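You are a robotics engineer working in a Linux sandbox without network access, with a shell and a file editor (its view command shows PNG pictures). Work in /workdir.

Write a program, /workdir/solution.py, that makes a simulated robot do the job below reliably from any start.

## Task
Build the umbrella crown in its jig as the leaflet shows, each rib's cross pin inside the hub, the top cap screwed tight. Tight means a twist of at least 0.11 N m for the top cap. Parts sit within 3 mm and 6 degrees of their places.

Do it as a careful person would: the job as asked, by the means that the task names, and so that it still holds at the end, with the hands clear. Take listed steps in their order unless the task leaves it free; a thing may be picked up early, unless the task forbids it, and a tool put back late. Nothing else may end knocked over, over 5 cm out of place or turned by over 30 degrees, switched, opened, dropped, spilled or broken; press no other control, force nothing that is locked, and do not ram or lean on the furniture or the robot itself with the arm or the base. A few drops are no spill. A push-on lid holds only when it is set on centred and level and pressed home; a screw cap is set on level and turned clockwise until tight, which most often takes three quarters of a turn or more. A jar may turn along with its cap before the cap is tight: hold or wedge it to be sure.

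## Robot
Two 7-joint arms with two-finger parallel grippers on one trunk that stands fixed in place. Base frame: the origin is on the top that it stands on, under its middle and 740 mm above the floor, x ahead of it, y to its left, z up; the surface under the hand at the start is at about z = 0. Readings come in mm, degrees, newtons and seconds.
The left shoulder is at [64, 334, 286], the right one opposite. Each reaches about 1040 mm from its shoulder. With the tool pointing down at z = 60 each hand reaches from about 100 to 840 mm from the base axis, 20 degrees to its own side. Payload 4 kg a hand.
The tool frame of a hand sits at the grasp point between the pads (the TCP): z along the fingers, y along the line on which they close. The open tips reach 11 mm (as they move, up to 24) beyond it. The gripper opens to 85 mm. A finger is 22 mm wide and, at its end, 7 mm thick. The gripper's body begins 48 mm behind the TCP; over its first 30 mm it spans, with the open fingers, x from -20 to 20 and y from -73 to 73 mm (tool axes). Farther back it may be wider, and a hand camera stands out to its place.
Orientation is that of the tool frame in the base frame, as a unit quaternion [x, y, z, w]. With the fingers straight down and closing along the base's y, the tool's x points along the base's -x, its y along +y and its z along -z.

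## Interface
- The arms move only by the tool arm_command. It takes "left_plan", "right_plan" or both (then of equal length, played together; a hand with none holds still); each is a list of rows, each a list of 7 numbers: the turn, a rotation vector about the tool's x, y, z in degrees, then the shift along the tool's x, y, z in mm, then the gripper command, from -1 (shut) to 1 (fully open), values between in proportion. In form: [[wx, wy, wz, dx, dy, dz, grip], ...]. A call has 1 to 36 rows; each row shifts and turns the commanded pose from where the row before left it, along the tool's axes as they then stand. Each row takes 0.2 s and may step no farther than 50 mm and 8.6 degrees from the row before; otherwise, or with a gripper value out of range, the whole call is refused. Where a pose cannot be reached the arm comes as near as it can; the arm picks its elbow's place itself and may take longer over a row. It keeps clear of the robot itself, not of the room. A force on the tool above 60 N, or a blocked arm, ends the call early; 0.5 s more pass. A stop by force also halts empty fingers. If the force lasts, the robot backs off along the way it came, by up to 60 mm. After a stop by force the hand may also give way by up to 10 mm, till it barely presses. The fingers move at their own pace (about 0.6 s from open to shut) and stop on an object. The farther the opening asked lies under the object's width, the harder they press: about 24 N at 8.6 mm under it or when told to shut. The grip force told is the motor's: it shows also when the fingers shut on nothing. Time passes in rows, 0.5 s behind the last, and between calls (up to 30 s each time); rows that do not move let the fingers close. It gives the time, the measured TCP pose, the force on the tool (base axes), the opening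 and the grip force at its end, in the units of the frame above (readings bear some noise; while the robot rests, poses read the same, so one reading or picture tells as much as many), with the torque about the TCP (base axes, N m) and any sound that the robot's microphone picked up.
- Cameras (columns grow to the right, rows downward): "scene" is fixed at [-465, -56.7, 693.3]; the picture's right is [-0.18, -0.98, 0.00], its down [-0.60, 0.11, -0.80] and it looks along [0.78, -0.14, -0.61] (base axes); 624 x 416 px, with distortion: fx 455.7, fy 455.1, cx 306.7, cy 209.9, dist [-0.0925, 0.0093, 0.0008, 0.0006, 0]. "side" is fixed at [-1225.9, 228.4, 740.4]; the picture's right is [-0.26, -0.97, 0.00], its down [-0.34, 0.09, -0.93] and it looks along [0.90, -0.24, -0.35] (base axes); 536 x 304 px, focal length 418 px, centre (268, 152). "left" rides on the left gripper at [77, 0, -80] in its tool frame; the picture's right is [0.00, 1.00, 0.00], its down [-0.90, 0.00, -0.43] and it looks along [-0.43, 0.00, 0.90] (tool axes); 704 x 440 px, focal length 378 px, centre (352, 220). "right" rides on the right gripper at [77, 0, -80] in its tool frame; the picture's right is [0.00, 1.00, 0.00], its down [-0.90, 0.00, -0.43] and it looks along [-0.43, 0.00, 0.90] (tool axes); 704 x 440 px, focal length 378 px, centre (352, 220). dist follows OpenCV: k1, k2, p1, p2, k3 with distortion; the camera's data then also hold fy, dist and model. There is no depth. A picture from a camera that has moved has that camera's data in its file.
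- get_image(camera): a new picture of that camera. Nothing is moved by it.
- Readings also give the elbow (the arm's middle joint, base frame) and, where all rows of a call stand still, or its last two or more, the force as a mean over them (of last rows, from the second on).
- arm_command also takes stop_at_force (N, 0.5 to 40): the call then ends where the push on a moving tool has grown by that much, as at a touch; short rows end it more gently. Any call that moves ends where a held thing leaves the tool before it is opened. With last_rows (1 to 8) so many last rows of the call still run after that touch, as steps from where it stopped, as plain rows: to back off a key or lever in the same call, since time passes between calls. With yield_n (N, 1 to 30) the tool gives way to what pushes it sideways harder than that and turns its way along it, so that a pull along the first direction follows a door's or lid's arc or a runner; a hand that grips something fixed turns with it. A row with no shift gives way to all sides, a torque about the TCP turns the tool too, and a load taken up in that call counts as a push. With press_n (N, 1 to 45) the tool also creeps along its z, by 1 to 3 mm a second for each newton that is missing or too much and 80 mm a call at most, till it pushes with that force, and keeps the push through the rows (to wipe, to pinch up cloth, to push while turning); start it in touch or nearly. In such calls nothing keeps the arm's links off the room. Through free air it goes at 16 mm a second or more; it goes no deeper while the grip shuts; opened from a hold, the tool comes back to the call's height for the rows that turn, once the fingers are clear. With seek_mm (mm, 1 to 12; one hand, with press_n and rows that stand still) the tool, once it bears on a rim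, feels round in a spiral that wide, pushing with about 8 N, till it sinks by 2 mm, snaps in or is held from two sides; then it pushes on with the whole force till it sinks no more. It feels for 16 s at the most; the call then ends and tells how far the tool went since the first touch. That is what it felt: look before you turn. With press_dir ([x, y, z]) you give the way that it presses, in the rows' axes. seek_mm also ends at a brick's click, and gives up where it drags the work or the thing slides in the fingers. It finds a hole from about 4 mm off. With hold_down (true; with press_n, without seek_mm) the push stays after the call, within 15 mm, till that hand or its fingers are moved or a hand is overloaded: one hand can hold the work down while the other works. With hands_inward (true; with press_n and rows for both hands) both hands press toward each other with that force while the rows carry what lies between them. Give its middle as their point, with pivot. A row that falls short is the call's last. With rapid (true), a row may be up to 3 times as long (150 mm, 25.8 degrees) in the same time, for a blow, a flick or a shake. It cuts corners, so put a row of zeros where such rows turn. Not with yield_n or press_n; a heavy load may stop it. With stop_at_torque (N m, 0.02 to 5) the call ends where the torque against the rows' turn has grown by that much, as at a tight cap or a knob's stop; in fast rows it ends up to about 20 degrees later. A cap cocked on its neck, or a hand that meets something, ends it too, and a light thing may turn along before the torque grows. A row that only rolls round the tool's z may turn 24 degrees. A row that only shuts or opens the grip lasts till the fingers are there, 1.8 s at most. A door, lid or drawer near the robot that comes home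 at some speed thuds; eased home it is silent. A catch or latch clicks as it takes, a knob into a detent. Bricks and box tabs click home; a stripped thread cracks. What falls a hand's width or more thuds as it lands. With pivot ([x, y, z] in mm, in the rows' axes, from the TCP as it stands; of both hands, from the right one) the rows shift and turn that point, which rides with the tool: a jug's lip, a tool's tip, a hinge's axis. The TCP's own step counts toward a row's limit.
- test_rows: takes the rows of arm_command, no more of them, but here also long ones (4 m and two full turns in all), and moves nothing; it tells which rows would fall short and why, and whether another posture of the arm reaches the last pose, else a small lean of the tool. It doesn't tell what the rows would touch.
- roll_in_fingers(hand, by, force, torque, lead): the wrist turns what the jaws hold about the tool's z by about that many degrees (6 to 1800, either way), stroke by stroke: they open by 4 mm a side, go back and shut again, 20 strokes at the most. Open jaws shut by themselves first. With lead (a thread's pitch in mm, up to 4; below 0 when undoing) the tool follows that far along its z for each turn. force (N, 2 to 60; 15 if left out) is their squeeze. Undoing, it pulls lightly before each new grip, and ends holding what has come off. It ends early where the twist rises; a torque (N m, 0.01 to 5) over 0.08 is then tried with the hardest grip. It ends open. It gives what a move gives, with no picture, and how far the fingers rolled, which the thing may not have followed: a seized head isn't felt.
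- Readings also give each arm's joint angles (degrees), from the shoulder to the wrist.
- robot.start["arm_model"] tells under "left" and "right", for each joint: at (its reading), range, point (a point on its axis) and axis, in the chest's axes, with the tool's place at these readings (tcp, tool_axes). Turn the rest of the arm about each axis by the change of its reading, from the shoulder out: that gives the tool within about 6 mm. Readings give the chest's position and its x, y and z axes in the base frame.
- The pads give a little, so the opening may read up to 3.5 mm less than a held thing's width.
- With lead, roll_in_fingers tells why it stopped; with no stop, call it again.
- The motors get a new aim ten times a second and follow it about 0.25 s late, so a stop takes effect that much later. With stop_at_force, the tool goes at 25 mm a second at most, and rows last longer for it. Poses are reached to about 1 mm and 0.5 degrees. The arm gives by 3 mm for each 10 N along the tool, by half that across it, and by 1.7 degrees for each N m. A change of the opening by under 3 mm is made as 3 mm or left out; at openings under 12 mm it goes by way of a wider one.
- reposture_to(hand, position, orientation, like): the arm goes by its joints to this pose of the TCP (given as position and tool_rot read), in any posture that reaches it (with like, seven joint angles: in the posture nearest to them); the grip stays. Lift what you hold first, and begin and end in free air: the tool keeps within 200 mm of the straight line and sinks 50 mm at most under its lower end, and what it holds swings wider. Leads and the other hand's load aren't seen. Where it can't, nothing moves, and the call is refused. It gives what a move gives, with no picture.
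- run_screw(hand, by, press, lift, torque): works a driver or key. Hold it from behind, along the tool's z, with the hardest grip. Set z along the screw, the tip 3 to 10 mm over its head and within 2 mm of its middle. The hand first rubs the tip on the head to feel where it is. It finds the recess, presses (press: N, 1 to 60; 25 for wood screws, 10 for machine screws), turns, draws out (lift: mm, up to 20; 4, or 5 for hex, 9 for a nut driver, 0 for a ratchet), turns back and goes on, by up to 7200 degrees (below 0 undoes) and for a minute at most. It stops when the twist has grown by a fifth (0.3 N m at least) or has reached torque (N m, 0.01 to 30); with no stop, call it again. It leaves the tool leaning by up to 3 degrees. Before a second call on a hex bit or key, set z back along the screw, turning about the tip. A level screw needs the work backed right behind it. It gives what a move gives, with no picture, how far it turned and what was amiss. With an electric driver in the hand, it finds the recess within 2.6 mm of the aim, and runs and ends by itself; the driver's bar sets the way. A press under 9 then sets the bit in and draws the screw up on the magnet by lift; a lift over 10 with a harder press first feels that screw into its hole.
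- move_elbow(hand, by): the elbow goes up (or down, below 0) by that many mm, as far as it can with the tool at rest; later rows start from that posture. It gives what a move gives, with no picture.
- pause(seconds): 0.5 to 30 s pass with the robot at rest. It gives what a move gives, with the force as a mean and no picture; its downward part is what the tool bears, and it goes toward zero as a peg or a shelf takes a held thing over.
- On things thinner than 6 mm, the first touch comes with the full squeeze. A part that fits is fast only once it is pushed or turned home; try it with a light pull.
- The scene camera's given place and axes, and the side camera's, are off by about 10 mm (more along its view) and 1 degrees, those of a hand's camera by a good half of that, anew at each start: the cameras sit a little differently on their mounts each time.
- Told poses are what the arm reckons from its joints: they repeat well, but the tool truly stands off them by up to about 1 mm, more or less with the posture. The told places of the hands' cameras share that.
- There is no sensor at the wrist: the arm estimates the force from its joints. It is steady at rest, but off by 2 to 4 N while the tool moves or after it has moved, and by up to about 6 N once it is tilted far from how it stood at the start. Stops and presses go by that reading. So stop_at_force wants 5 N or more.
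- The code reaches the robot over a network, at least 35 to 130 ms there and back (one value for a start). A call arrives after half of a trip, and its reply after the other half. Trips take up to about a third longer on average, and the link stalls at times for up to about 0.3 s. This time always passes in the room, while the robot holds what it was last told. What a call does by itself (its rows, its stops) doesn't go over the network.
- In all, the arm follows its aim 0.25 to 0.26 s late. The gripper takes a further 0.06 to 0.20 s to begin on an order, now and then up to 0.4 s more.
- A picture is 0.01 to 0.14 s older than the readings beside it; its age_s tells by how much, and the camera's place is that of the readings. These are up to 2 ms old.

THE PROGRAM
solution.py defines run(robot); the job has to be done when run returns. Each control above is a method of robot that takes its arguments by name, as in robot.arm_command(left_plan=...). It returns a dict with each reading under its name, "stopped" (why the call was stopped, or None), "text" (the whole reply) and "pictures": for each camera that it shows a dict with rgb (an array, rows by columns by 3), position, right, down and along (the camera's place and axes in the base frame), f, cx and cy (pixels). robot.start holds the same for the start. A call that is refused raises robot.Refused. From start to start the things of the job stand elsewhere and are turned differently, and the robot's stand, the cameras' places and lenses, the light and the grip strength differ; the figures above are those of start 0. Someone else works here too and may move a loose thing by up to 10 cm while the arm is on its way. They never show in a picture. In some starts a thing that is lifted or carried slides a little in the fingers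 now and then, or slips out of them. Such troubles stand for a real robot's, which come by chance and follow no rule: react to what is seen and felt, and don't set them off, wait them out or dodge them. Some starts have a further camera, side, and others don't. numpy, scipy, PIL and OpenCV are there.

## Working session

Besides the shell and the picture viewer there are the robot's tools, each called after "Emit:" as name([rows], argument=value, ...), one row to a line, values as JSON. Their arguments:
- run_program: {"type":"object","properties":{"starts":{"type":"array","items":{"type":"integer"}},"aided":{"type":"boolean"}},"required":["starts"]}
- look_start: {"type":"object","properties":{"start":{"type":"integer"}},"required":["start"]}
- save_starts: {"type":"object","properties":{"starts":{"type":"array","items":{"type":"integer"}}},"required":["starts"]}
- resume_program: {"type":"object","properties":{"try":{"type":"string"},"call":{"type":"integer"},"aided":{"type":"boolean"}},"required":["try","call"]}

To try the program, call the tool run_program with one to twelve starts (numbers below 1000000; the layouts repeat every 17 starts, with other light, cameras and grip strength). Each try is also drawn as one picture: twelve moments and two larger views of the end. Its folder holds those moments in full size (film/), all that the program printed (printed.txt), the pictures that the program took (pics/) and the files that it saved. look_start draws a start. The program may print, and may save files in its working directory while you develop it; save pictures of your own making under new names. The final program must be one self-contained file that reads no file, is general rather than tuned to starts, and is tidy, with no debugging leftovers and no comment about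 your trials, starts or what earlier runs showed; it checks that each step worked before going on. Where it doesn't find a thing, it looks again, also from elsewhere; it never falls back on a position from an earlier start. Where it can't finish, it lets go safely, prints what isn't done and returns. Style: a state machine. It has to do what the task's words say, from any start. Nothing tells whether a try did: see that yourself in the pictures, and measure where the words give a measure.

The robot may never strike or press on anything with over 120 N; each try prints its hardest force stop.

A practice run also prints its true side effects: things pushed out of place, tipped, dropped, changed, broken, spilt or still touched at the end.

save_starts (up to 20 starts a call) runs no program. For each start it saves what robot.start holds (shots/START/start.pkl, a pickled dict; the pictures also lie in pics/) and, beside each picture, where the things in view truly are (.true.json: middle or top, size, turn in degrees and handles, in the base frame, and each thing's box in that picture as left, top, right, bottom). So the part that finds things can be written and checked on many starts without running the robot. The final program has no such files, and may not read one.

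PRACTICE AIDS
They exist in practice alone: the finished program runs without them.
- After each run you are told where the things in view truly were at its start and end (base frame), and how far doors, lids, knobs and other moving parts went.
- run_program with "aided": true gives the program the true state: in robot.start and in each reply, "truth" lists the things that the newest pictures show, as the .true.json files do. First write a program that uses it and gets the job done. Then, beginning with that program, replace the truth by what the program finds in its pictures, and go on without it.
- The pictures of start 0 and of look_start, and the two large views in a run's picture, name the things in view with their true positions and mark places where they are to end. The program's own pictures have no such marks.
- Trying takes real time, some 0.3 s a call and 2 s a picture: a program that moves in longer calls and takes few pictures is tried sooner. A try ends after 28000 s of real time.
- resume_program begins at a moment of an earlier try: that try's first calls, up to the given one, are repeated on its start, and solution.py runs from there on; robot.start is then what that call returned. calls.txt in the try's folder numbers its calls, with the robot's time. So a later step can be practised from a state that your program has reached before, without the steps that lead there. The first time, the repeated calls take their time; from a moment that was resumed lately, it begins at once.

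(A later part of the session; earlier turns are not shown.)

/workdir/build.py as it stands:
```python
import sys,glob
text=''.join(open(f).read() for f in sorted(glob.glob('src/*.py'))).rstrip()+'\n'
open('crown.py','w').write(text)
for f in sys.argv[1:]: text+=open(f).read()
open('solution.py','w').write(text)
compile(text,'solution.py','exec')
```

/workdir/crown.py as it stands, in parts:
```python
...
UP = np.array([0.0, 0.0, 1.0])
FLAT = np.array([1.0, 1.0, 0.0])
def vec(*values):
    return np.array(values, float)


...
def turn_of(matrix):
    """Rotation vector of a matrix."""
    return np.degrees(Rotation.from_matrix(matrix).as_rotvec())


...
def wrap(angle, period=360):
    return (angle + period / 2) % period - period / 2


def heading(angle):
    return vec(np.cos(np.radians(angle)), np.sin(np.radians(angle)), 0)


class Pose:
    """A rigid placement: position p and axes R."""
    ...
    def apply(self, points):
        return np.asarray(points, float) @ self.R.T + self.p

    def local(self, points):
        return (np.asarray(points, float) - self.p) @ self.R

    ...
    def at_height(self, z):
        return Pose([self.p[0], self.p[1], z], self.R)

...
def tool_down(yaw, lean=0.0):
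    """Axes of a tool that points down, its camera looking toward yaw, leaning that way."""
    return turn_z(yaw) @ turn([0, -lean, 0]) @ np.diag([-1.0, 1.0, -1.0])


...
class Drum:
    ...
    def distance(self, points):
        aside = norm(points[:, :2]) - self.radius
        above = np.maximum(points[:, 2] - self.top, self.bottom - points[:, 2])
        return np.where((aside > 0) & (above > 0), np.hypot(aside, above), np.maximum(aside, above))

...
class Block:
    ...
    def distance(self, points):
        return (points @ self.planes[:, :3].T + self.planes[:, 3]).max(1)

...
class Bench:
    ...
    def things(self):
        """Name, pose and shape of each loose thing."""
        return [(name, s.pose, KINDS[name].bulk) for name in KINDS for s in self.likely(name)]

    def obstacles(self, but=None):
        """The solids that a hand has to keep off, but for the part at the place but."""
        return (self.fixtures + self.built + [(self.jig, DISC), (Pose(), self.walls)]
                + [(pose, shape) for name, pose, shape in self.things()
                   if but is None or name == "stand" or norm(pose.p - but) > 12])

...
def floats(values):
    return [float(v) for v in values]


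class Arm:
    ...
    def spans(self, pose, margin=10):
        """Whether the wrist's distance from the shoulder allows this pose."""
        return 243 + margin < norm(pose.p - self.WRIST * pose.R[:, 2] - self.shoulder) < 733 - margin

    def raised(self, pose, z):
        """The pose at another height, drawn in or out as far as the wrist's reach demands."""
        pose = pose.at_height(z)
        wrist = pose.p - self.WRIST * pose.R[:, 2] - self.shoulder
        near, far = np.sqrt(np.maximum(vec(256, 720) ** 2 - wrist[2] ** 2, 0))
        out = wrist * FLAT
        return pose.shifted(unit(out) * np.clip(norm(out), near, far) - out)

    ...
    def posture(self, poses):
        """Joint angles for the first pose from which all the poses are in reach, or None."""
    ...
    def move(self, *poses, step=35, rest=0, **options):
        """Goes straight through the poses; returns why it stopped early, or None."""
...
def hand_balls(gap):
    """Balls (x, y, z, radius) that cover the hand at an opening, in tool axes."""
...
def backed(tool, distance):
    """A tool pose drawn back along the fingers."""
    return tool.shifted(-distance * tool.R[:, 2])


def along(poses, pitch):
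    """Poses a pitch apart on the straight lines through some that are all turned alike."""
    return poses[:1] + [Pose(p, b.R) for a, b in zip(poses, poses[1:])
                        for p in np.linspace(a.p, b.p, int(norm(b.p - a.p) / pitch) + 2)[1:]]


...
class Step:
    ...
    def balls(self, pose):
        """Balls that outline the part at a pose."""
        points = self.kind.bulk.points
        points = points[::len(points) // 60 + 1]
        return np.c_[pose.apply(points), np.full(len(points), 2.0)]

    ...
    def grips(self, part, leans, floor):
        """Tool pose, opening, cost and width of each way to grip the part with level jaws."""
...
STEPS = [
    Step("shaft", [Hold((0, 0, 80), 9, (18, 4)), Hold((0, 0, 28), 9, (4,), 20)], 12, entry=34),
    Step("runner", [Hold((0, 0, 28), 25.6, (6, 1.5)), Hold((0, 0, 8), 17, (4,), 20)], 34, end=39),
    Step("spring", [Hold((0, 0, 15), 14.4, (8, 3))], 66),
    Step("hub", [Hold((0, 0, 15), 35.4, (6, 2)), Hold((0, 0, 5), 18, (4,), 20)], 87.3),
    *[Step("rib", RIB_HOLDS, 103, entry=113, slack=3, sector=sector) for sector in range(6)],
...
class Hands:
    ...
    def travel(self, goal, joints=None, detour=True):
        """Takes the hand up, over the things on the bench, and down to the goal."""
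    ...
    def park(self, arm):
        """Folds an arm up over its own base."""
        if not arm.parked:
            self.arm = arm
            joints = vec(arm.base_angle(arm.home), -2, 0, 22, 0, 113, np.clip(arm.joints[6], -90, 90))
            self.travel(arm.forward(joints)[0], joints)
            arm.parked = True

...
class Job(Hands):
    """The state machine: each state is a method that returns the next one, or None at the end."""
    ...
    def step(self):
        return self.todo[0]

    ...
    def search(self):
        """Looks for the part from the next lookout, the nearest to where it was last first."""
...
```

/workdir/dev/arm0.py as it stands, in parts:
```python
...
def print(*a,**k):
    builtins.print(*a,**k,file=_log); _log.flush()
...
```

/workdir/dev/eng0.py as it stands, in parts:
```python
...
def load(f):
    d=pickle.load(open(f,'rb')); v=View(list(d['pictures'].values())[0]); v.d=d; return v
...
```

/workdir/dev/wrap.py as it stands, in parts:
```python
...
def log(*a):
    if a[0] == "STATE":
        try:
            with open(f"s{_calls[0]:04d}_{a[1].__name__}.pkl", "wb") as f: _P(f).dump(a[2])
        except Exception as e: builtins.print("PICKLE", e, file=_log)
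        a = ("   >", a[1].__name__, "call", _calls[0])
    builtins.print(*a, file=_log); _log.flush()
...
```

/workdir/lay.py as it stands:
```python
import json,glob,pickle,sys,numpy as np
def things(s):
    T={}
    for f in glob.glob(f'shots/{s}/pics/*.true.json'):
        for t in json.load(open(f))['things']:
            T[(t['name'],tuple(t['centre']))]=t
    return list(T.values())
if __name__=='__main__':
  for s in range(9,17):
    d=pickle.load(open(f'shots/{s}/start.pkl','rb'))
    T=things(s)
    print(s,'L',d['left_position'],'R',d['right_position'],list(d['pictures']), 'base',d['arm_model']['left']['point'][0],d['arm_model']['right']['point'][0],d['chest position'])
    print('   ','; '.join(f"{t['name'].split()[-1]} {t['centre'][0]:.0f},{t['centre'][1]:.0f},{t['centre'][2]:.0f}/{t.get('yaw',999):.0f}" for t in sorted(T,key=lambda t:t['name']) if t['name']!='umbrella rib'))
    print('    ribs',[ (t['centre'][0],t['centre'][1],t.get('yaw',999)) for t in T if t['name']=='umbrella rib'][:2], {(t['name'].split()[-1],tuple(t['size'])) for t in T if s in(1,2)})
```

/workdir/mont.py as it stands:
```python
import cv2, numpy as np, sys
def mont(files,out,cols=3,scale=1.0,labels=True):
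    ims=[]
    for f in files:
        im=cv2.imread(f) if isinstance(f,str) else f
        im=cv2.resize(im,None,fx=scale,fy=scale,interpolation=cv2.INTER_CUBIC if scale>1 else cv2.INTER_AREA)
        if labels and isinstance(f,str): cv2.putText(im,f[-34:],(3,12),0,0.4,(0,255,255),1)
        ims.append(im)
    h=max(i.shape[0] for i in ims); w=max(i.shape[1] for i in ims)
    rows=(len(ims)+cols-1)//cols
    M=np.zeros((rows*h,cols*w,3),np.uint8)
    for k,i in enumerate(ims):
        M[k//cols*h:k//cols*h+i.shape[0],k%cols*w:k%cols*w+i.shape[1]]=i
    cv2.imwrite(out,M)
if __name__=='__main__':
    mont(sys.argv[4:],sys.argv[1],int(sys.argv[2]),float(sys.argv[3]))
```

```bash
cd /workdir && cat dev/exp.py | head -60; cat > off.py <<'EOF'
"""offline access to saved Job states"""
import pickle,glob,io,sys,numpy as np
import crown
from crown import *
from tools import lv,crop,draw,bgr
np.set_printoptions(precision=2,suppress=True,linewidth=200,legacy="1.25")
crown.log=lambda *a: print(*a)
class R:
    class Refused(Exception): pass
    def __init__(s,n): s.start=pickle.load(open(f'shots/{n if n<34 else n%17}/start.pkl','rb'))
class U(pickle.Unpickler):
    def persistent_load(self,k):
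        return self.robot if k=="robot" else self.robot.start if k=="reply" else STEPS[k[1]] if k[0]=="step" else getattr(crown,k[1])
def job_of(f):
    u=U(open(f,'rb')); u.robot=R(int(f.split('start')[1].split('/')[0])); return u.load()
EOF
cat > t2.py <<'EOF'
from off import *
job=job_of('runs/023_start3/s0343_approach.pkl')
b=job.bench; part=job.sighting.pose; step=job.step
print([(n,p.p) for n,p,s in b.things()])
for tool,op,cost,w in step.grips(part,[0],0):
    if op>30 and cost<5:
        way=[backed(tool,184-tool.p[2]),tool]; balls=hand_balls(op)
        c=np.concatenate([t.apply(balls[:,:3]) for t in along(way,12)]); r=np.tile(balls[:,3],len(c)//len(balls))
        d=[(round((s.distance(p.local(c))-r).min(),1),type(s).__name__,p.p.round().tolist()) for p,s in b.obstacles(part.p)]
        print(round(tool.yaw),sorted(d)[:2],[a.spans(way[0]) for a in job.arms],job.arms[0].posture(way))
EOF
python3 t2.py
```

```text
def _axes(z, x):
    z = unit(vec(*z)); x = unit(vec(*x))
    return np.stack([x, np.cross(z, x), z], 1)

def _test(robot):
    job = Job(robot)
    R, L = job.arms
    C = vec(330, 0, 330)
    def go(arm, pose, tag):
        q = arm.posture([backed(pose, 80), pose])
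        log(tag, arm.hand, None if q is None else q.round())
        if q is None: return
        arm.swing_to(backed(pose, 80), q); arm.move(backed(pose, 80), rest=1)
    def snap():
        for c in ("scene",): robot.get_image(camera=c)
        L.look(); R.look()
    for arm in job.arms:
        job.arm = arm; arm.move(arm.aim.at_height(400)); job.park(arm)
    cases = []
    for off in (28, 20):
        a = Pose(C + [off, 0, 0], _axes([0, -1, -1], [1, 0, 0])); b = Pose(C - [off, 0, 0], _axes([0, 1, -1], [-1, 0, 0]))
        cases.append((f"rib{off}", backed(a, 21), backed(b, 20), 6, 15))
    a = Pose(C, _axes([0, -1, 0], [0, 0, 1])); b = Pose(C, _axes([0, 1, 0], [-1, 0, 0]))
    cases.append(("face", backed(a, 18), backed(b, 20), 34, 30))
    a = Pose(C, _axes([0, -1, 0], [-1, 0, 0])); b = Pose(C, _axes([0, 1, 0], [0, 0, 1]))
    cases.append(("face2", backed(a, 18), backed(b, 20), 22, 42))
    a = Pose(C, _axes([0, -1, -1], [0, 1, -1])); b = Pose(C + 37 * unit(vec(0, -1, 1)), _axes([0, 1, -1], [-1, 0, 0]))
    cases.append(("shaft", backed(a, 20), backed(b, 24), 9, 25))
    for tag, a, b, ga, gb in cases:
        L.ask_gap(ga); R.ask_gap(gb)
        go(L, a, tag); L.move(a, step=20, rest=2)
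        go(R, b, tag)
        why = R.move(b, step=8, rest=2, stop_at_force=8)
        log("CASE", tag, why, R.pose.p - b.p, R.reply["text"][-300:] if why else "")
        snap()
        L.set_gap(ga + 12); L.move(backed(a, 80), step=15); R.move(backed(b, 80), step=15)
    for arm in job.arms:
        arm.parked = False
        joints = vec(arm.base_angle(arm.home), -2, 0, 22, 0, 113, np.clip(arm.joints[6], -90, 90))
        arm.swing_to(arm.forward(joints)[0], joints)
_run = _test
[('stand', array([172.63, 291.59,   0.  ])), ('plate', array([266.26, 315.48,   0.  ])), ('washer', array([375.26, 416.37,   0.  ])), ('cap', array([368.43,  32.73,   0.  ]))]
180 [(-6.3, 'Shape', [230.0, 219.0, 103.0]), (9.7, 'Jig', [230.0, 155.0, 0.0])] [True, True] [ 72.14  59.7    0.    31.17  -0.01  89.13 107.84]
-165 [(-6.3, 'Shape', [230.0, 219.0, 103.0]), (12.8, 'Jig', [230.0, 155.0, 0.0])] [True, True] [ 72.14  59.69   0.    31.17  -0.01  89.13 122.83]
-150 [(-6.3, 'Shape', [230.0, 219.0, 103.0]), (-0.9, 'Jig', [230.0, 155.0, 0.0])] [True, True] [ 72.14  59.69   0.    31.18  -0.01  89.12 137.83]
-135 [(-10.0, 'Jig', [230.0, 155.0, 0.0]), (-6.3, 'Shape', [230.0, 219.0, 103.0])] [True, True] [ 72.14  59.69   0.    31.19  -0.01  89.12 152.83]
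-120 [(-10.0, 'Jig', [230.0, 155.0, 0.0]), (-6.3, 'Shape', [230.0, 219.0, 103.0])] [True, True] [ 65.54  62.09 -30.    30.45  26.22  90.9  159.76]
-105 [(-10.0, 'Jig', [230.0, 155.0, 0.0]), (-6.3, 'Shape', [230.0, 219.0, 103.0])] [True, True] None
-90 [(-6.4, 'Jig', [230.0, 155.0, 0.0]), (-6.3, 'Shape', [230.0, 219.0, 103.0])] [True, True] [  72.14   59.67    0.     31.22   -0.01   89.1  -162.17]
-75 [(-6.3, 'Shape', [230.0, 219.0, 103.0]), (8.1, 'Jig', [230.0, 155.0, 0.0])] [True, True] [  72.14   59.67    0.     31.23   -0.01   89.1  -147.17]
-60 [(-6.3, 'Shape', [230.0, 219.0, 103.0]), (10.9, 'Jig', [230.0, 155.0, 0.0])] [True, True] [  72.14   59.66    0.     31.24   -0.01   89.09 -132.16]
-45 [(-12.5, 'Shape', [230.0, 219.0, 103.0]), (8.1, 'Jig', [230.0, 155.0, 0.0])] [True, True] [  72.14   59.66    0.     31.24   -0.01   89.09 -117.16]
-30 [(-8.8, 'Shape', [230.0, 219.0, 103.0]), (1.2, 'Jig', [230.0, 155.0, 0.0])] [True, True] [  72.14   59.66    0.     31.24   -0.01   89.09 -102.16]
-15 [(-6.3, 'Shape', [230.0, 219.0, 103.0]), (-2.5, 'Jig', [230.0, 155.0, 0.0])] [True, True] [ 72.14  59.66   0.    31.24  -0.01  89.09 -87.16]
0 [(-6.3, 'Shape', [230.0, 219.0, 103.0]), (9.7, 'Jig', [230.0, 155.0, 0.0])] [True, True] [ 72.14  59.66   0.    31.24  -0.01  89.09 -72.16]
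15 [(-6.3, 'Shape', [230.0, 219.0, 103.0]), (14.7, 'Jig', [230.0, 155.0, 0.0])] [True, True] [ 72.13  59.67   0.    31.23  -0.01  89.1  -57.16]
30 [(-10.7, 'Shape', [230.0, 219.0, 103.0]), (10.4, 'Jig', [230.0, 155.0, 0.0])] [True, True] [ 72.13  59.67   0.    31.22  -0.01  89.1  -42.16]
45 [(-6.5, 'Shape', [230.0, 219.0, 103.0]), (3.6, 'Jig', [230.0, 155.0, 0.0])] [True, True] [ 72.13  59.68   0.    31.21  -0.01  89.11 -27.16]
60 [(-9.7, 'Shape', [230.0, 219.0, 103.0]), (-0.6, 'Jig', [230.0, 155.0, 0.0])] [True, True] [ 72.13  59.68   0.    31.2   -0.01  89.11 -12.15]
75 [(-7.8, 'Shape', [230.0, 219.0, 103.0]), (4.3, 'Jig', [230.0, 155.0, 0.0])] [True, True] [72.13 59.69  0.   31.19 -0.01 89.12  2.84]
90 [(-6.3, 'Shape', [230.0, 219.0, 103.0]), (-0.2, 'Jig', [230.0, 155.0, 0.0])] [True, True] [72.13 59.69  0.   31.18 -0.01 89.12 17.84]
105 [(-6.3, 'Shape', [230.0, 219.0, 103.0]), (9.0, 'Jig', [230.0, 155.0, 0.0])] [True, True] [72.13 59.69  0.   31.17 -0.01 89.13 32.84]
120 [(-6.3, 'Shape', [230.0, 219.0, 103.0]), (14.8, 'Jig', [230.0, 155.0, 0.0])] [True, True] [72.14 59.7   0.   31.17 -0.01 89.13 47.84]
135 [(-12.5, 'Shape', [230.0, 219.0, 103.0]), (8.6, 'Jig', [230.0, 155.0, 0.0])] [True, True] [72.14 59.7   0.   31.16 -0.01 89.13 62.84]
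150 [(-8.8, 'Shape', [230.0, 219.0, 103.0]), (1.2, 'Jig', [230.0, 155.0, 0.0])] [True, True] [72.14 59.7   0.   31.16 -0.01 89.13 77.84]
165 [(-6.3, 'Shape', [230.0, 219.0, 103.0]), (-2.5, 'Jig', [230.0, 155.0, 0.0])] [True, True] [72.14 59.7   0.   31.16 -0.01 89.13 92.84]
```

```bash
cd /workdir && cat > dev/exp.py <<'EOF'

def _test(robot):
    job = Job(robot)
    R, L = job.arms
    for arm in job.arms:
        job.arm = arm; arm.move(arm.aim.at_height(400)); job.park(arm)
    job.arm = R
    out = []
    def probe(arm, xy, yaw, lean, top=400):
        p = Pose([*xy, top], tool_down(yaw, lean))
        p = arm.raised(p, top)
        spin = turn_of(arm.aim.R.T @ p.R)
        rows = [floats([0, 0, 0, *arm.aim.R.T @ (p.p - arm.aim.p), 1]), floats([*spin, 0, 0, 0, 1])]
        rows[0], rows[1] = floats([*spin, 0, 0, 0, 1]), floats([0, 0, 0, *p.R.T @ (p.p - arm.aim.p), 1])
        rows += [floats([0, 0, 0, *p.R.T @ (-11 * UP), 1])] * 34
        try: r = robot.test_rows(**{arm.hand + "_plan": rows})
        except robot.Refused as e: r = dict(text="REFUSED " + str(e))
        out.append((arm.hand, p.p, yaw, lean, r["text"]))
        log("PROBE", arm.hand, p.p, yaw, lean, {k: v for k, v in r.items() if k != "pictures"})
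    job.travel(Pose([250, 100, 400], tool_down(-120)))
    for d in (170, 140, 120, 100):
        for yaw in (-90, -180):
            probe(R, (64, 334 - d), yaw, 0)
    for d in (170, 140, 120, 100):
        probe(R, (d, 0), -180, 0)
_run = _test
EOF
python3 build.py dev/wrap.py dev/exp.py
```

```text
(no output)
```

Emit:
run_program(starts=[3])

```text
start 3: the program ran to its end; ended at 20 s after 20 calls; force stops 0; side effects: none; picture: runs/024_start3/film.png
truly, at the start (base frame, mm): umbrella shaft middle [173.0, 291.0, 65.0], turned -71.0 degrees; black runner middle [177.0, 487.0, 16.0], turned -39.0 degrees; buffer spring middle [369.0, 201.0, 10.0], turned 93.0 degrees; slotted hub middle [140.0, 45.0, 10.0], turned 180.0 degrees; brass lock plate middle [266.0, 315.0, 5.0], turned 125.0 degrees; red washer middle [374.0, 414.0, 3.0], turned 37.0 degrees; umbrella rib middle [382.0, -49.0, 15.0], turned -37.0 degrees; umbrella rib middle [364.0, -73.0, 15.0], turned -39.0 degrees; umbrella rib middle [346.0, -96.0, 15.0], turned -38.0 degrees; umbrella rib middle [327.0, -120.0, 15.0], turned -36.0 degrees; umbrella rib middle [309.0, -144.0, 15.0], turned -38.0 degrees; umbrella rib middle [291.0, -168.0, 15.0], turned -39.0 degrees; top cap middle [368.0, 32.0, 9.0], turned 38.0 degrees; crown leaflet middle [522.0, 239.0, 133.0], turned -91.0 degrees; rib rest middle [334.0, -106.0, 6.0], turned -128.0 degrees; shaft stand middle [173.0, 291.0, 13.0], turned -71.0 degrees
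truly, at the end (base frame, mm): umbrella shaft middle [173.0, 291.0, 65.0], turned -71.0 degrees; black runner middle [177.0, 487.0, 16.0], turned -39.0 degrees; buffer spring middle [369.0, 201.0, 10.0], turned 93.0 degrees; slotted hub middle [140.0, 45.0, 10.0], turned 180.0 degrees; brass lock plate middle [266.0, 315.0, 5.0], turned 125.0 degrees; red washer middle [374.0, 414.0, 3.0], turned 37.0 degrees; umbrella rib middle [382.0, -49.0, 15.0], turned -37.0 degrees; umbrella rib middle [364.0, -73.0, 15.0], turned -39.0 degrees; umbrella rib middle [346.0, -96.0, 15.0], turned -38.0 degrees; umbrella rib middle [327.0, -120.0, 15.0], turned -36.0 degrees; umbrella rib middle [309.0, -144.0, 15.0], turned -38.0 degrees; umbrella rib middle [291.0, -168.0, 15.0], turned -39.0 degrees; top cap middle [368.0, 32.0, 9.0], turned 38.0 degrees; crown leaflet middle [522.0, 239.0, 133.0], turned -91.0 degrees; shaft stand middle [173.0, 291.0, 13.0], turned -71.0 degrees
```

```bash
cd /workdir && grep PROBE runs/024_start3/log.txt | cut -c1-900; tail -5 runs/024_start3/log.txt | cut -c1-300
```

```text
PROBE right [ 64. 164. 400.] -90 0 {'stopped': None, 'text': 'every row is in reach', 'every row is in reach': ''}
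PROBE right [ 64. 164. 400.] -180 0 {'stopped': None, 'text': 'every row is in reach', 'every row is in reach': ''}
PROBE right [ 64. 194. 400.] -90 0 {'stopped': None, 'text': 'right hand would fall short: row 3, 4, 5, 6, 7, 8, 9, 10, 11, 12, 13, 14, 15, 16, 17, 18, 19, 20, 21, 22, 23, 24, 25, 26, 27, 28, 29, 30, 31, 32, 33, 34, 35, 36 (row 3: the arm would meet the other arm; short by 10.0 mm and 0.0 degrees; no clear posture reaches the last pose from here; it does with the tool turned by [11.0, 11.0, 0.0] degrees about the base axes)', 'right hand would fall short': 'row 3, 4, 5, 6, 7, 8, 9, 10, 11, 12, 13, 14, 15, 16, 17, 18, 19, 20, 21, 22, 23, 24, 25, 26, 27, 28, 29, 30, 31, 32, 33, 34, 35, 36 (row 3: the arm would meet the other arm; short by 10.0 mm and 0.0 degrees; no clear posture reaches the last pose from here; it does with the tool turned by [11.0, 11.0, 0.0] degrees about the base axes)'}
PROBE right [ 64. 194. 400.] -180 0 {'stopped': None, 'text': 'right hand would fall short: row 13, 14, 15, 16, 17, 18, 19, 20, 21, 22, 23, 24, 25, 26, 27, 28, 29, 30, 31, 32, 33, 34, 35, 36 (row 13: the arm would meet the other arm; short by 6.0 mm and 0.0 degrees; another posture of the arm reaches the last pose)', 'right hand would fall short': 'row 13, 14, 15, 16, 17, 18, 19, 20, 21, 22, 23, 24, 25, 26, 27, 28, 29, 30, 31, 32, 33, 34, 35, 36 (row 13: the arm would meet the other arm; short by 6.0 mm and 0.0 degrees; another posture of the arm reaches the last pose)'}
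PROBE right [ 64. 214. 400.] -90 0 {'stopped': None, 'text': 'right hand would fall short: row 2, 3, 4, 5, 6, 7, 8, 9, 10, 11, 12, 13, 14, 15, 16, 17, 18, 19, 20, 21, 22, 23, 24, 25, 26, 27, 28, 29, 30, 31, 32, 33, 34, 35, 36 (row 2: the arm would meet the other arm; short by 30.0 mm and 0.0 degrees; no clear posture reaches the last pose from here; it does with the tool turned by [21.0, 21.0, 0.0] degrees about the base axes)', 'right hand would fall short': 'row 2, 3, 4, 5, 6, 7, 8, 9, 10, 11, 12, 13, 14, 15, 16, 17, 18, 19, 20, 21, 22, 23, 24, 25, 26, 27, 28, 29, 30, 31, 32, 33, 34, 35, 36 (row 2: the arm would meet the other arm; short by 30.0 mm and 0.0 degrees; no clear posture reaches the last pose from here; it does with the tool turned by [21.0, 21.0, 0.0] degrees about the base axes)'}
PROBE right [ 64. 214. 400.] -180 0 {'stopped': None, 'text': 'right hand would fall short: row 9, 10, 11, 12, 13, 14, 15, 16, 17, 18, 19, 20, 21, 22, 23, 24, 25, 26, 27, 28, 29, 30, 31, 32, 33, 34, 35, 36 (row 9: the arm would meet the other arm; short by 4.0 mm and 0.0 degrees; no clear posture reaches the last pose from here; it does with the tool turned by [15.0, 0.0, 0.0] degrees about the base axes)', 'right hand would fall short': 'row 9, 10, 11, 12, 13, 14, 15, 16, 17, 18, 19, 20, 21, 22, 23, 24, 25, 26, 27, 28, 29, 30, 31, 32, 33, 34, 35, 36 (row 9: the arm would meet the other arm; short by 4.0 mm and 0.0 degrees; no clear posture reaches the last pose from here; it does with the tool turned by [15.0, 0.0, 0.0] degrees about the base axes)'}
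PROBE right [ 64. 234. 400.] -90 0 {'stopped': None, 'text': 'right hand would fall short: row 2, 3, 4, 5, 6, 7, 8, 9, 10, 11, 12, 13, 14, 15, 16, 17, 18, 19, 20, 21, 22, 23, 24, 25, 26, 27, 28, 29, 30, 31, 32, 33, 34, 35, 36 (row 2: the arm would meet the other arm; short by 47.0 mm and 0.0 degrees; no clear posture reaches the last pose from here; it does with the tool turned by [30.0, 0.0, 0.0] degrees about the base axes)', 'right hand would fall short': 'row 2, 3, 4, 5, 6, 7, 8, 9, 10, 11, 12, 13, 14, 15, 16, 17, 18, 19, 20, 21, 22, 23, 24, 25, 26, 27, 28, 29, 30, 31, 32, 33, 34, 35, 36 (row 2: the arm would meet the other arm; short by 47.0 mm and 0.0 degrees; no clear posture reaches the last pose from here; it does with the tool turned by [30.0, 0.0, 0.0] degrees about the base axes)'}
PROBE right [ 64. 234. 400.] -180 0 {'stopped': None, 'text': 'right hand would fall short: row 2, 3, 4, 5, 6, 7, 8, 9, 10, 11, 12, 13, 14, 15, 16, 17, 18, 19, 20, 21, 22, 23, 24, 25, 26, 27, 28, 29, 30, 31, 32, 33, 34, 35, 36 (row 2: the arm would meet the other arm; short by 21.0 mm and 0.0 degrees; no clear posture reaches the last pose from here)', 'right hand would fall short': 'row 2, 3, 4, 5, 6, 7, 8, 9, 10, 11, 12, 13, 14, 15, 16, 17, 18, 19, 20, 21, 22, 23, 24, 25, 26, 27, 28, 29, 30, 31, 32, 33, 34, 35, 36 (row 2: the arm would meet the other arm; short by 21.0 mm and 0.0 degrees; no clear posture reaches the last pose from here)'}
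PROBE right [170.  -0. 400.] -180 0 {'stopped': None, 'text': 'every row is in reach', 'every row is in reach': ''}
PROBE right [140.  -0. 400.] -180 0 {'stopped': None, 'text': 'every row is in reach', 'every row is in reach': ''}
PROBE right [120.  -0. 400.] -180 0 {'stopped': None, 'text': 'every row is in reach', 'every row is in reach': ''}
PROBE right [100.  -0. 400.] -180 0 {'stopped': None, 'text': 'every row is in reach', 'every row is in reach': ''}
PROBE right [ 64. 234. 400.] -180 0 {'stopped': None, 'text': 'right hand would fall short: row 2, 3, 4, 5, 6, 7, 8, 9, 10, 11, 12, 13, 14, 15, 16, 17, 18, 19, 20, 21, 22, 23, 24, 25, 26, 27, 28, 29, 30, 31, 32, 33, 34, 35, 36 (row 2: the arm would meet the other arm; short by 21.0 mm and 0.0 degree
PROBE right [170.  -0. 400.] -180 0 {'stopped': None, 'text': 'every row is in reach', 'every row is in reach': ''}
PROBE right [140.  -0. 400.] -180 0 {'stopped': None, 'text': 'every row is in reach', 'every row is in reach': ''}
PROBE right [120.  -0. 400.] -180 0 {'stopped': None, 'text': 'every row is in reach', 'every row is in reach': ''}
PROBE right [100.  -0. 400.] -180 0 {'stopped': None, 'text': 'every row is in reach', 'every row is in reach': ''}
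```

```bash
cd /workdir && cat > dev/exp.py <<'EOF'

def _test(robot):
    import re
    job = Job(robot)
    R, L = job.arms
    for arm in job.arms:
        job.arm = arm; arm.move(arm.aim.at_height(400)); job.park(arm)
    out = []
    def probe(arm, centre, phi, z, yaw, lean, far=210):
        p = Pose(centre * FLAT + far * heading(phi) + z * UP, tool_down(yaw, lean))
        spin = turn_of(arm.aim.R.T @ p.R)
        rows = [floats([*spin, 0, 0, 0, 0]), floats([0, 0, 0, *p.R.T @ (p.p - arm.aim.p), 0])]
        rows += [floats([0, 0, 0, *p.R.T @ (-5 * heading(phi)), 0])] * 34
        try: r = robot.test_rows(**{arm.hand + "_plan": rows})["text"]
        except robot.Refused as e: r = "REFUSED " + str(e)
        m = re.search(r"\(row (\d+): (.*?); short by ([\d.]+)", r)
        d = far - 5 * (int(m[1]) - 2) + float(m[3]) if m else None
        log("PROBE", arm.hand, centre[:2].round(), phi, z, wrap(yaw - phi), lean, d, m[1] + " " + m[2] if m else r[:60])
        out.append((arm.hand, centre, phi, z, yaw, lean, d, r))
    job.arm = R
    for yaw0 in (-120,):
        job.travel(Pose([300, 60, 300], tool_down(yaw0)))
        for phi in (-90, -50):
            for rel in (0, -90, 180):
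                for z in (30, 100, 170, 230, 290, 350):
                    probe(R, L.shoulder, phi, z, phi + rel, 0)
    for phi in (0, 60):
        for rel in (0, -90, 180):
            for z in (30, 130, 230, 330):
                probe(R, vec(0, 0, 0), phi, z, phi + rel, 0)
    for rel, lean in ((180, 40), (0, -40)):
        for z in (30, 100, 200):
            probe(R, R.shoulder, 40, z, 40 + rel, lean)
    pickle.dump(out, open("probes.pkl", "wb"))
_run = _test
EOF
python3 build.py dev/wrap.py dev/exp.py
```

```text
(no output)
```

Emit:
run_program(starts=[3])

```text
start 3: the program ran to its end; ended at 26 s after 74 calls; force stops 0; side effects: none; picture: runs/025_start3/film.png
truly, at the start (base frame, mm): umbrella shaft middle [173.0, 291.0, 65.0], turned -71.0 degrees; black runner middle [177.0, 487.0, 16.0], turned -39.0 degrees; buffer spring middle [369.0, 201.0, 10.0], turned 93.0 degrees; slotted hub middle [140.0, 45.0, 10.0], turned 180.0 degrees; brass lock plate middle [266.0, 315.0, 5.0], turned 125.0 degrees; red washer middle [374.0, 414.0, 3.0], turned 37.0 degrees; umbrella rib middle [382.0, -49.0, 15.0], turned -37.0 degrees; umbrella rib middle [364.0, -73.0, 15.0], turned -39.0 degrees; umbrella rib middle [346.0, -96.0, 15.0], turned -38.0 degrees; umbrella rib middle [327.0, -120.0, 15.0], turned -36.0 degrees; umbrella rib middle [309.0, -144.0, 15.0], turned -38.0 degrees; umbrella rib middle [291.0, -168.0, 15.0], turned -39.0 degrees; top cap middle [368.0, 32.0, 9.0], turned 38.0 degrees; crown leaflet middle [522.0, 239.0, 133.0], turned -91.0 degrees; rib rest middle [334.0, -106.0, 6.0], turned -128.0 degrees; shaft stand middle [173.0, 291.0, 13.0], turned -71.0 degrees
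truly, at the end (base frame, mm): umbrella shaft middle [173.0, 291.0, 65.0], turned -71.0 degrees; black runner middle [177.0, 487.0, 16.0], turned -39.0 degrees; buffer spring middle [369.0, 201.0, 10.0], turned 93.0 degrees; slotted hub middle [140.0, 45.0, 10.0], turned 180.0 degrees; brass lock plate middle [266.0, 315.0, 5.0], turned 125.0 degrees; red washer middle [374.0, 414.0, 3.0], turned 37.0 degrees; umbrella rib middle [382.0, -49.0, 15.0], turned -37.0 degrees; umbrella rib middle [364.0, -73.0, 15.0], turned -39.0 degrees; umbrella rib middle [346.0, -96.0, 15.0], turned -38.0 degrees; umbrella rib middle [327.0, -120.0, 15.0], turned -36.0 degrees; umbrella rib middle [309.0, -144.0, 15.0], turned -38.0 degrees; umbrella rib middle [291.0, -168.0, 15.0], turned -39.0 degrees; top cap middle [368.0, 32.0, 9.0], turned 38.0 degrees; rib rest middle [334.0, -106.0, 6.0], turned -128.0 degrees; crown leaflet middle [522.0, 239.0, 133.0], turned -91.0 degrees; shaft stand middle [173.0, 291.0, 13.0], turned -71.0 degrees
```

```bash
cd /workdir && grep PROBE runs/025_start3/log.txt | cut -c7-130
```

```text
right [ 60. 330.] -90 30 0.0 0 149.0 15 the arm would meet the robot's body
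right [ 60. 330.] -90 100 0.0 0 153.0 14 the arm would meet the other arm
right [ 60. 330.] -90 170 0.0 0 163.0 13 the arm would meet the other arm
right [ 60. 330.] -90 230 0.0 0 153.0 15 the arm would meet the other arm
right [ 60. 330.] -90 290 0.0 0 103.0 24 the arm would meet the other arm
right [ 60. 330.] -90 350 0.0 0 129.0 19 the arm would meet the other arm
right [ 60. 330.] -90 30 -90.0 0 126.0 20 the arm would meet the robot's body
right [ 60. 330.] -90 100 -90.0 0 126.0 20 the arm would meet the robot's body
right [ 60. 330.] -90 170 -90.0 0 132.0 19 the arm would meet the other arm
right [ 60. 330.] -90 230 -90.0 0 140.0 17 the arm would meet the other arm
right [ 60. 330.] -90 290 -90.0 0 133.0 19 the arm would meet the other arm
right [ 60. 330.] -90 350 -90.0 0 95.0 26 the arm would meet the other arm
right [ 60. 330.] -90 30 -180.0 0 107.0 24 the arm would meet the other arm
right [ 60. 330.] -90 100 -180.0 0 111.0 23 the arm would meet the other arm
right [ 60. 330.] -90 170 -180.0 0 121.0 21 the arm would meet the other arm
right [ 60. 330.] -90 230 -180.0 0 119.0 21 the arm would meet the other arm
right [ 60. 330.] -90 290 -180.0 0 76.0 30 the arm would meet the other arm
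right [ 60. 330.] -90 350 -180.0 0 93.0 27 the arm would meet the other arm
right [ 60. 330.] -50 30 0.0 0 152.0 15 the arm would meet the robot's body
right [ 60. 330.] -50 100 0.0 0 151.0 15 the arm would meet the robot's body
right [ 60. 330.] -50 170 0.0 0 158.0 14 the arm would meet the other arm
right [ 60. 330.] -50 230 0.0 0 147.0 16 the arm would meet the other arm
right [ 60. 330.] -50 290 0.0 0 114.0 22 the arm would meet the other arm
right [ 60. 330.] -50 350 0.0 0 134.0 18 the arm would meet the other arm
right [ 60. 330.] -50 30 -90.0 0 130.0 19 the arm would meet the robot's body
right [ 60. 330.] -50 100 -90.0 0 130.0 19 the arm would meet the robot's body
right [ 60. 330.] -50 170 -90.0 0 129.0 19 the arm would meet the other arm
right [ 60. 330.] -50 230 -90.0 0 134.0 18 the arm would meet the other arm
right [ 60. 330.] -50 290 -90.0 0 126.0 20 the arm would meet the other arm
right [ 60. 330.] -50 350 -90.0 0 102.0 25 the arm would meet the other arm
right [ 60. 330.] -50 30 -180.0 0 109.0 23 the arm would meet the other arm
right [ 60. 330.] -50 100 -180.0 0 109.0 23 the arm would meet the robot's body
right [ 60. 330.] -50 170 -180.0 0 115.0 22 the arm would meet the other arm
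right [ 60. 330.] -50 230 -180.0 0 113.0 22 the arm would meet the other arm
right [ 60. 330.] -50 290 -180.0 0 80.0 29 the arm would meet the other arm
right [ 60. 330.] -50 350 -180.0 0 93.0 26 the arm would meet the other arm
right [0. 0.] 0 30 0.0 0 108.0 24 the arm would meet the robot's body
right [0. 0.] 0 130 0.0 0 83.0 29 the arm would meet the robot's body
right [0. 0.] 0 230 0.0 0 57.0 34 the arm would meet the robot's body
right [0. 0.] 0 330 0.0 0 None every row is in reach
right [0. 0.] 0 30 -90.0 0 111.0 23 the arm would meet the robot's body
right [0. 0.] 0 130 -90.0 0 76.0 30 the arm would meet the robot's body
right [0. 0.] 0 230 -90.0 0 51.0 35 the arm would meet the robot's body
right [0. 0.] 0 330 -90.0 0 None every row is in reach
right [0. 0.] 0 30 -180.0 0 69.0 31 the arm would meet the robot's body
right [0. 0.] 0 130 -180.0 0 44.0 36 the arm would meet the robot's body
right [0. 0.] 0 230 -180.0 0 None every row is in reach
right [0. 0.] 0 330 -180.0 0 None every row is in reach
right [0. 0.] 60 30 0.0 0 112.0 23 the arm would meet the robot's body
right [0. 0.] 60 130 0.0 0 89.0 27 the arm would meet the robot's body
right [0. 0.] 60 230 0.0 0 45.0 36 the arm would meet the robot's body
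right [0. 0.] 60 330 0.0 0 None every row is in reach
right [0. 0.] 60 30 -90.0 0 111.0 23 the arm would meet the robot's body
right [0. 0.] 60 130 -90.0 0 85.0 28 the arm would meet the robot's body
right [0. 0.] 60 230 -90.0 0 46.0 36 the arm would meet the robot's body
right [0. 0.] 60 330 -90.0 0 None every row is in reach
right [0. 0.] 60 30 -180.0 0 71.0 31 the arm would meet the robot's body
right [0. 0.] 60 130 -180.0 0 56.0 34 the arm would meet the robot's body
right [0. 0.] 60 230 -180.0 0 None every row is in reach
right [0. 0.] 60 330 -180.0 0 None every row is in reach
right [  60. -330.] 40 30 -180.0 40 216.0 1 joint 6 at its end (1 is at the shoulder)
right [  60. -330.] 40 100 -180.0 40 216.0 1 joint 6 at its end (1 is at the shoulder)
right [  60. -330.] 40 200 -180.0 40 216.0 1 joint 6 at its end (1 is at the shoulder)
right [  60. -330.] 40 30 0.0 -40 215.0 1 joint 6 at its end (1 is at the shoulder)
right [  60. -330.] 40 100 0.0 -40 215.0 1 joint 6 at its end (1 is at the shoulder)
right [  60. -330.] 40 200 0.0 -40 215.0 1 joint 6 at its end (1 is at the shoulder)
```

```bash
cd /workdir
for s in 3 4; do grep -B3 '^SEAT' runs/023_start$s/log.txt | grep -v '^--' | awk '/^   \. /{match($0,/err \[[^]]*\]/); e=e" "substr($0,RSTART+4,RLENGTH-4)} /^SEAT/{print $2, e; e=""}'; done; grep -l -i 'slid' runs/*/log.txt | head; ls runs
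```

```text
shaft  [-0.66 -0.09  0.1 ] [-0.06  0.51 -0.6 ] [-0.16  0.31  3.7 ]
runner  [0.15 0.03 0.6 ] [ 0.05  0.43 -0.4 ] [-0.15 -0.47  0.5 ]
spring  [-0.39  0.34 -0.3 ] [-0.29  0.34  0.2 ] [-0.19  1.64 37.3 ]
hub  [-0.12  0.72  0.  ] [-0.12  0.42  0.  ] [-0.02  0.92  4.8 ]
rib  [ 0.14 -0.17  0.  ] [-0.26 -0.67  0.2 ] [0.24 0.33 3.9 ]
rib  [-0.03 -0.1  -0.7 ] [-0.13 -0.3  -0.6 ] [0.27 1.1  3.9 ]
rib  [-0.25 -0.26 -0.4 ] [-0.45  0.04  0.5 ] [0.05 0.44 4.  ]
rib  [-0.55  0.29 -0.3 ] [-0.25 -0.71  0.  ] [0.05 0.09 3.9 ]
rib  [-0.78  0.12  0.  ] [-0.18  0.22 -0.4 ] [0.32 0.42 6.6 ]
rib  [-0.05 -0.03  0.2 ] [-0.35  0.27 -0.  ] [-0.05  0.87  6.6 ]
shaft  [0.13 0.26 0.  ] [ 0.73 -0.14  0.3 ] [ 0.13 -0.74  3.8 ]
runner  [ 0.03 -0.15  0.2 ] [-0.17 -0.25 -0.  ] [-0.27 -0.45 -0.3 ]
spring  [-0.53 -0.95 -0.34] [ 0.37  0.25 -0.54] [ 0.47 -0.45 69.86]
spring  [ -0.13   2.65 -63.3 ] [ 0.4  -1.    6.56]
hub  [ 0.81 -0.38 -0.1 ] [-0.49  0.02 -0.1 ] [-0.19  0.82  5.  ]
rib  [-0.37  0.28 -0.1 ] [0.13 0.48 0.5 ] [0.23 0.68 3.6 ]
rib  [-0.29  0.13 -0.3 ] [-0.39 -0.77 -1.1 ] [0.31 0.93 3.9 ]
rib  [-0.17 -0.07 -0.4 ] [ 0.33 -0.47  0.2 ] [ 0.23 -0.37  4.4 ]
rib  [ 0.03  1.07 -0.1 ] [0.23 0.47 0.  ] [0.73 0.27 6.7 ]
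rib  [-0.41  0.28  0.3 ] [-0.51 -0.12  0.6 ] [-0.11 -0.62  4.1 ]
rib  [-0.05  0.74 -0.1 ] [-0.55  0.74 -0.1 ] [-0.45  0.14  3.9 ]
plate  [-0.77 -0.56 -0.2 ] [-0.37 -0.66 -0.4 ] [-0.67  0.04  4.2 ]
washer  [-0.17 -1.    0.2 ] [-0.17 -0.4  -0.6 ] [ 0.43 -1.1   4.4 ]
cap  [-0.06 -0.45  0.2 ] [-0.46 -0.05 -0.2 ] [ 0.04 -0.25  4.2 ]
002_start3
003_start3
004_start6
006_start6
007_start6
008_start6
009_start0
009_start10
010_start108
010_start126
010_start144
010_start164
010_start18
010_start182
010_start200
010_start218
010_start36
010_start54
010_start72
010_start90
011_start6
012_start6
013_start6
014_start6
015_start6
016_start6
017_start14
017_start15
017_start23
018_start12
018_start13
018_start14
018_start23
019_start12
020_start12
021_start13
021_start14
021_start15
021_start6
022_start6
023_start3
023_start4
024_start3
025_start3
```

```bash
cd /workdir && grep -n 'TROUBLE' runs/01[1-9]*/log.txt runs/020*/log.txt | cut -c1-170 | head -40; grep -n 'runner' runs/01[78]*/log.txt | grep -v SEEN | cut -c1-170
```

```text
runs/016_start6/log.txt:109:TROUBLE the left arm stopped: stopped in row 3 (left hand): the held thing left the tool; the commanded pose is now the measured one
runs/016_start6/log.txt:125:TROUBLE no hand can grip it
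runs/016_start6/log.txt:140:TROUBLE no hand can grip it
runs/016_start6/log.txt:155:TROUBLE no hand can grip it
runs/017_start14/log.txt:93:TROUBLE lost
runs/017_start14/log.txt:186:TROUBLE there is no free way for the hand
runs/017_start15/log.txt:104:TROUBLE the left arm stopped: stopped (left hand): the held thing left the tool; the commanded pose is now the measured one
runs/017_start15/log.txt:120:TROUBLE no hand can grip it
runs/017_start23/log.txt:199:TROUBLE no hand can grip it
runs/017_start23/log.txt:524:TROUBLE there is no free way for the hand
runs/018_start12/log.txt:429:TROUBLE the left arm stopped: stopped in row 4 (left hand): the held thing left the tool; the commanded pose is now the measured one
runs/018_start12/log.txt:613:TROUBLE the cap is not where it was seen
runs/018_start12/log.txt:640:TROUBLE the cap is not where it was seen
runs/018_start12/log.txt:667:TROUBLE the cap is not where it was seen
runs/018_start12/log.txt:694:TROUBLE the cap is not where it was seen
runs/018_start13/log.txt:134:TROUBLE the spring is no longer where it was seen
runs/018_start13/log.txt:614:TROUBLE the cap is not where it was seen
runs/018_start13/log.txt:619:TROUBLE there is no free way for the hand
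runs/018_start13/log.txt:622:TROUBLE there is no free way for the hand
runs/018_start13/log.txt:625:TROUBLE there is no free way for the hand
runs/018_start14/log.txt:562:TROUBLE the fingers missed the washer
runs/018_start14/log.txt:656:TROUBLE there is no free way for the hand
runs/018_start14/log.txt:660:TROUBLE there is no free way for the hand
runs/018_start14/log.txt:664:TROUBLE there is no free way for the hand
runs/018_start14/log.txt:668:TROUBLE there is no free way for the hand
runs/018_start23/log.txt:96:TROUBLE the runner is no longer where it was seen
runs/018_start23/log.txt:176:TROUBLE the left arm stopped: stopped (left hand): the held thing left the tool; the commanded pose is now the measured one
runs/018_start23/log.txt:201:TROUBLE there is no room to grip the spring
runs/018_start23/log.txt:228:TROUBLE there is no room to grip the spring
runs/018_start23/log.txt:255:TROUBLE there is no room to grip the spring
runs/017_start14/log.txt:82:STEP runner None
runs/017_start14/log.txt:108:STEP runner None
runs/017_start14/log.txt:136:SEAT runner [-0.43  0.39 37.  ] None
runs/017_start15/log.txt:82:STEP runner None
runs/017_start15/log.txt:119:STEP runner None
runs/017_start23/log.txt:81:STEP runner None
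runs/017_start23/log.txt:116:SEAT runner [ 0.23  0.13 37.  ] None
runs/018_start12/log.txt:85:STEP runner 0
runs/018_start12/log.txt:114:SEAT runner [-0.22 -0.29  5.  ] None
runs/018_start12/log.txt:121:CHECK runner [-0.01 -0.18  0.  ] 0.0 0.63516164175961 218
runs/018_start13/log.txt:85:STEP runner 0
runs/018_start13/log.txt:114:SEAT runner [0.06 0.07 4.8 ] None
runs/018_start13/log.txt:121:CHECK runner [-0.35  0.01  0.  ] 0.0 0.5109906469379459 222
runs/018_start14/log.txt:85:STEP runner 0
runs/018_start14/log.txt:114:SEAT runner [0.18 0.28 4.7 ] None
runs/018_start14/log.txt:121:CHECK runner [-0.07  0.61  0.  ] 0.0 0.7040603854634739 222
runs/018_start23/log.txt:85:STEP runner 0
runs/018_start23/log.txt:96:TROUBLE the runner is no longer where it was seen
runs/018_start23/log.txt:116:STEP runner 0
runs/018_start23/log.txt:145:SEAT runner [0.23 0.04 5.1 ] None
runs/018_start23/log.txt:152:CHECK runner [ 0.64 -0.3   0.  ] 0.0 0.6469933022298086 223
```

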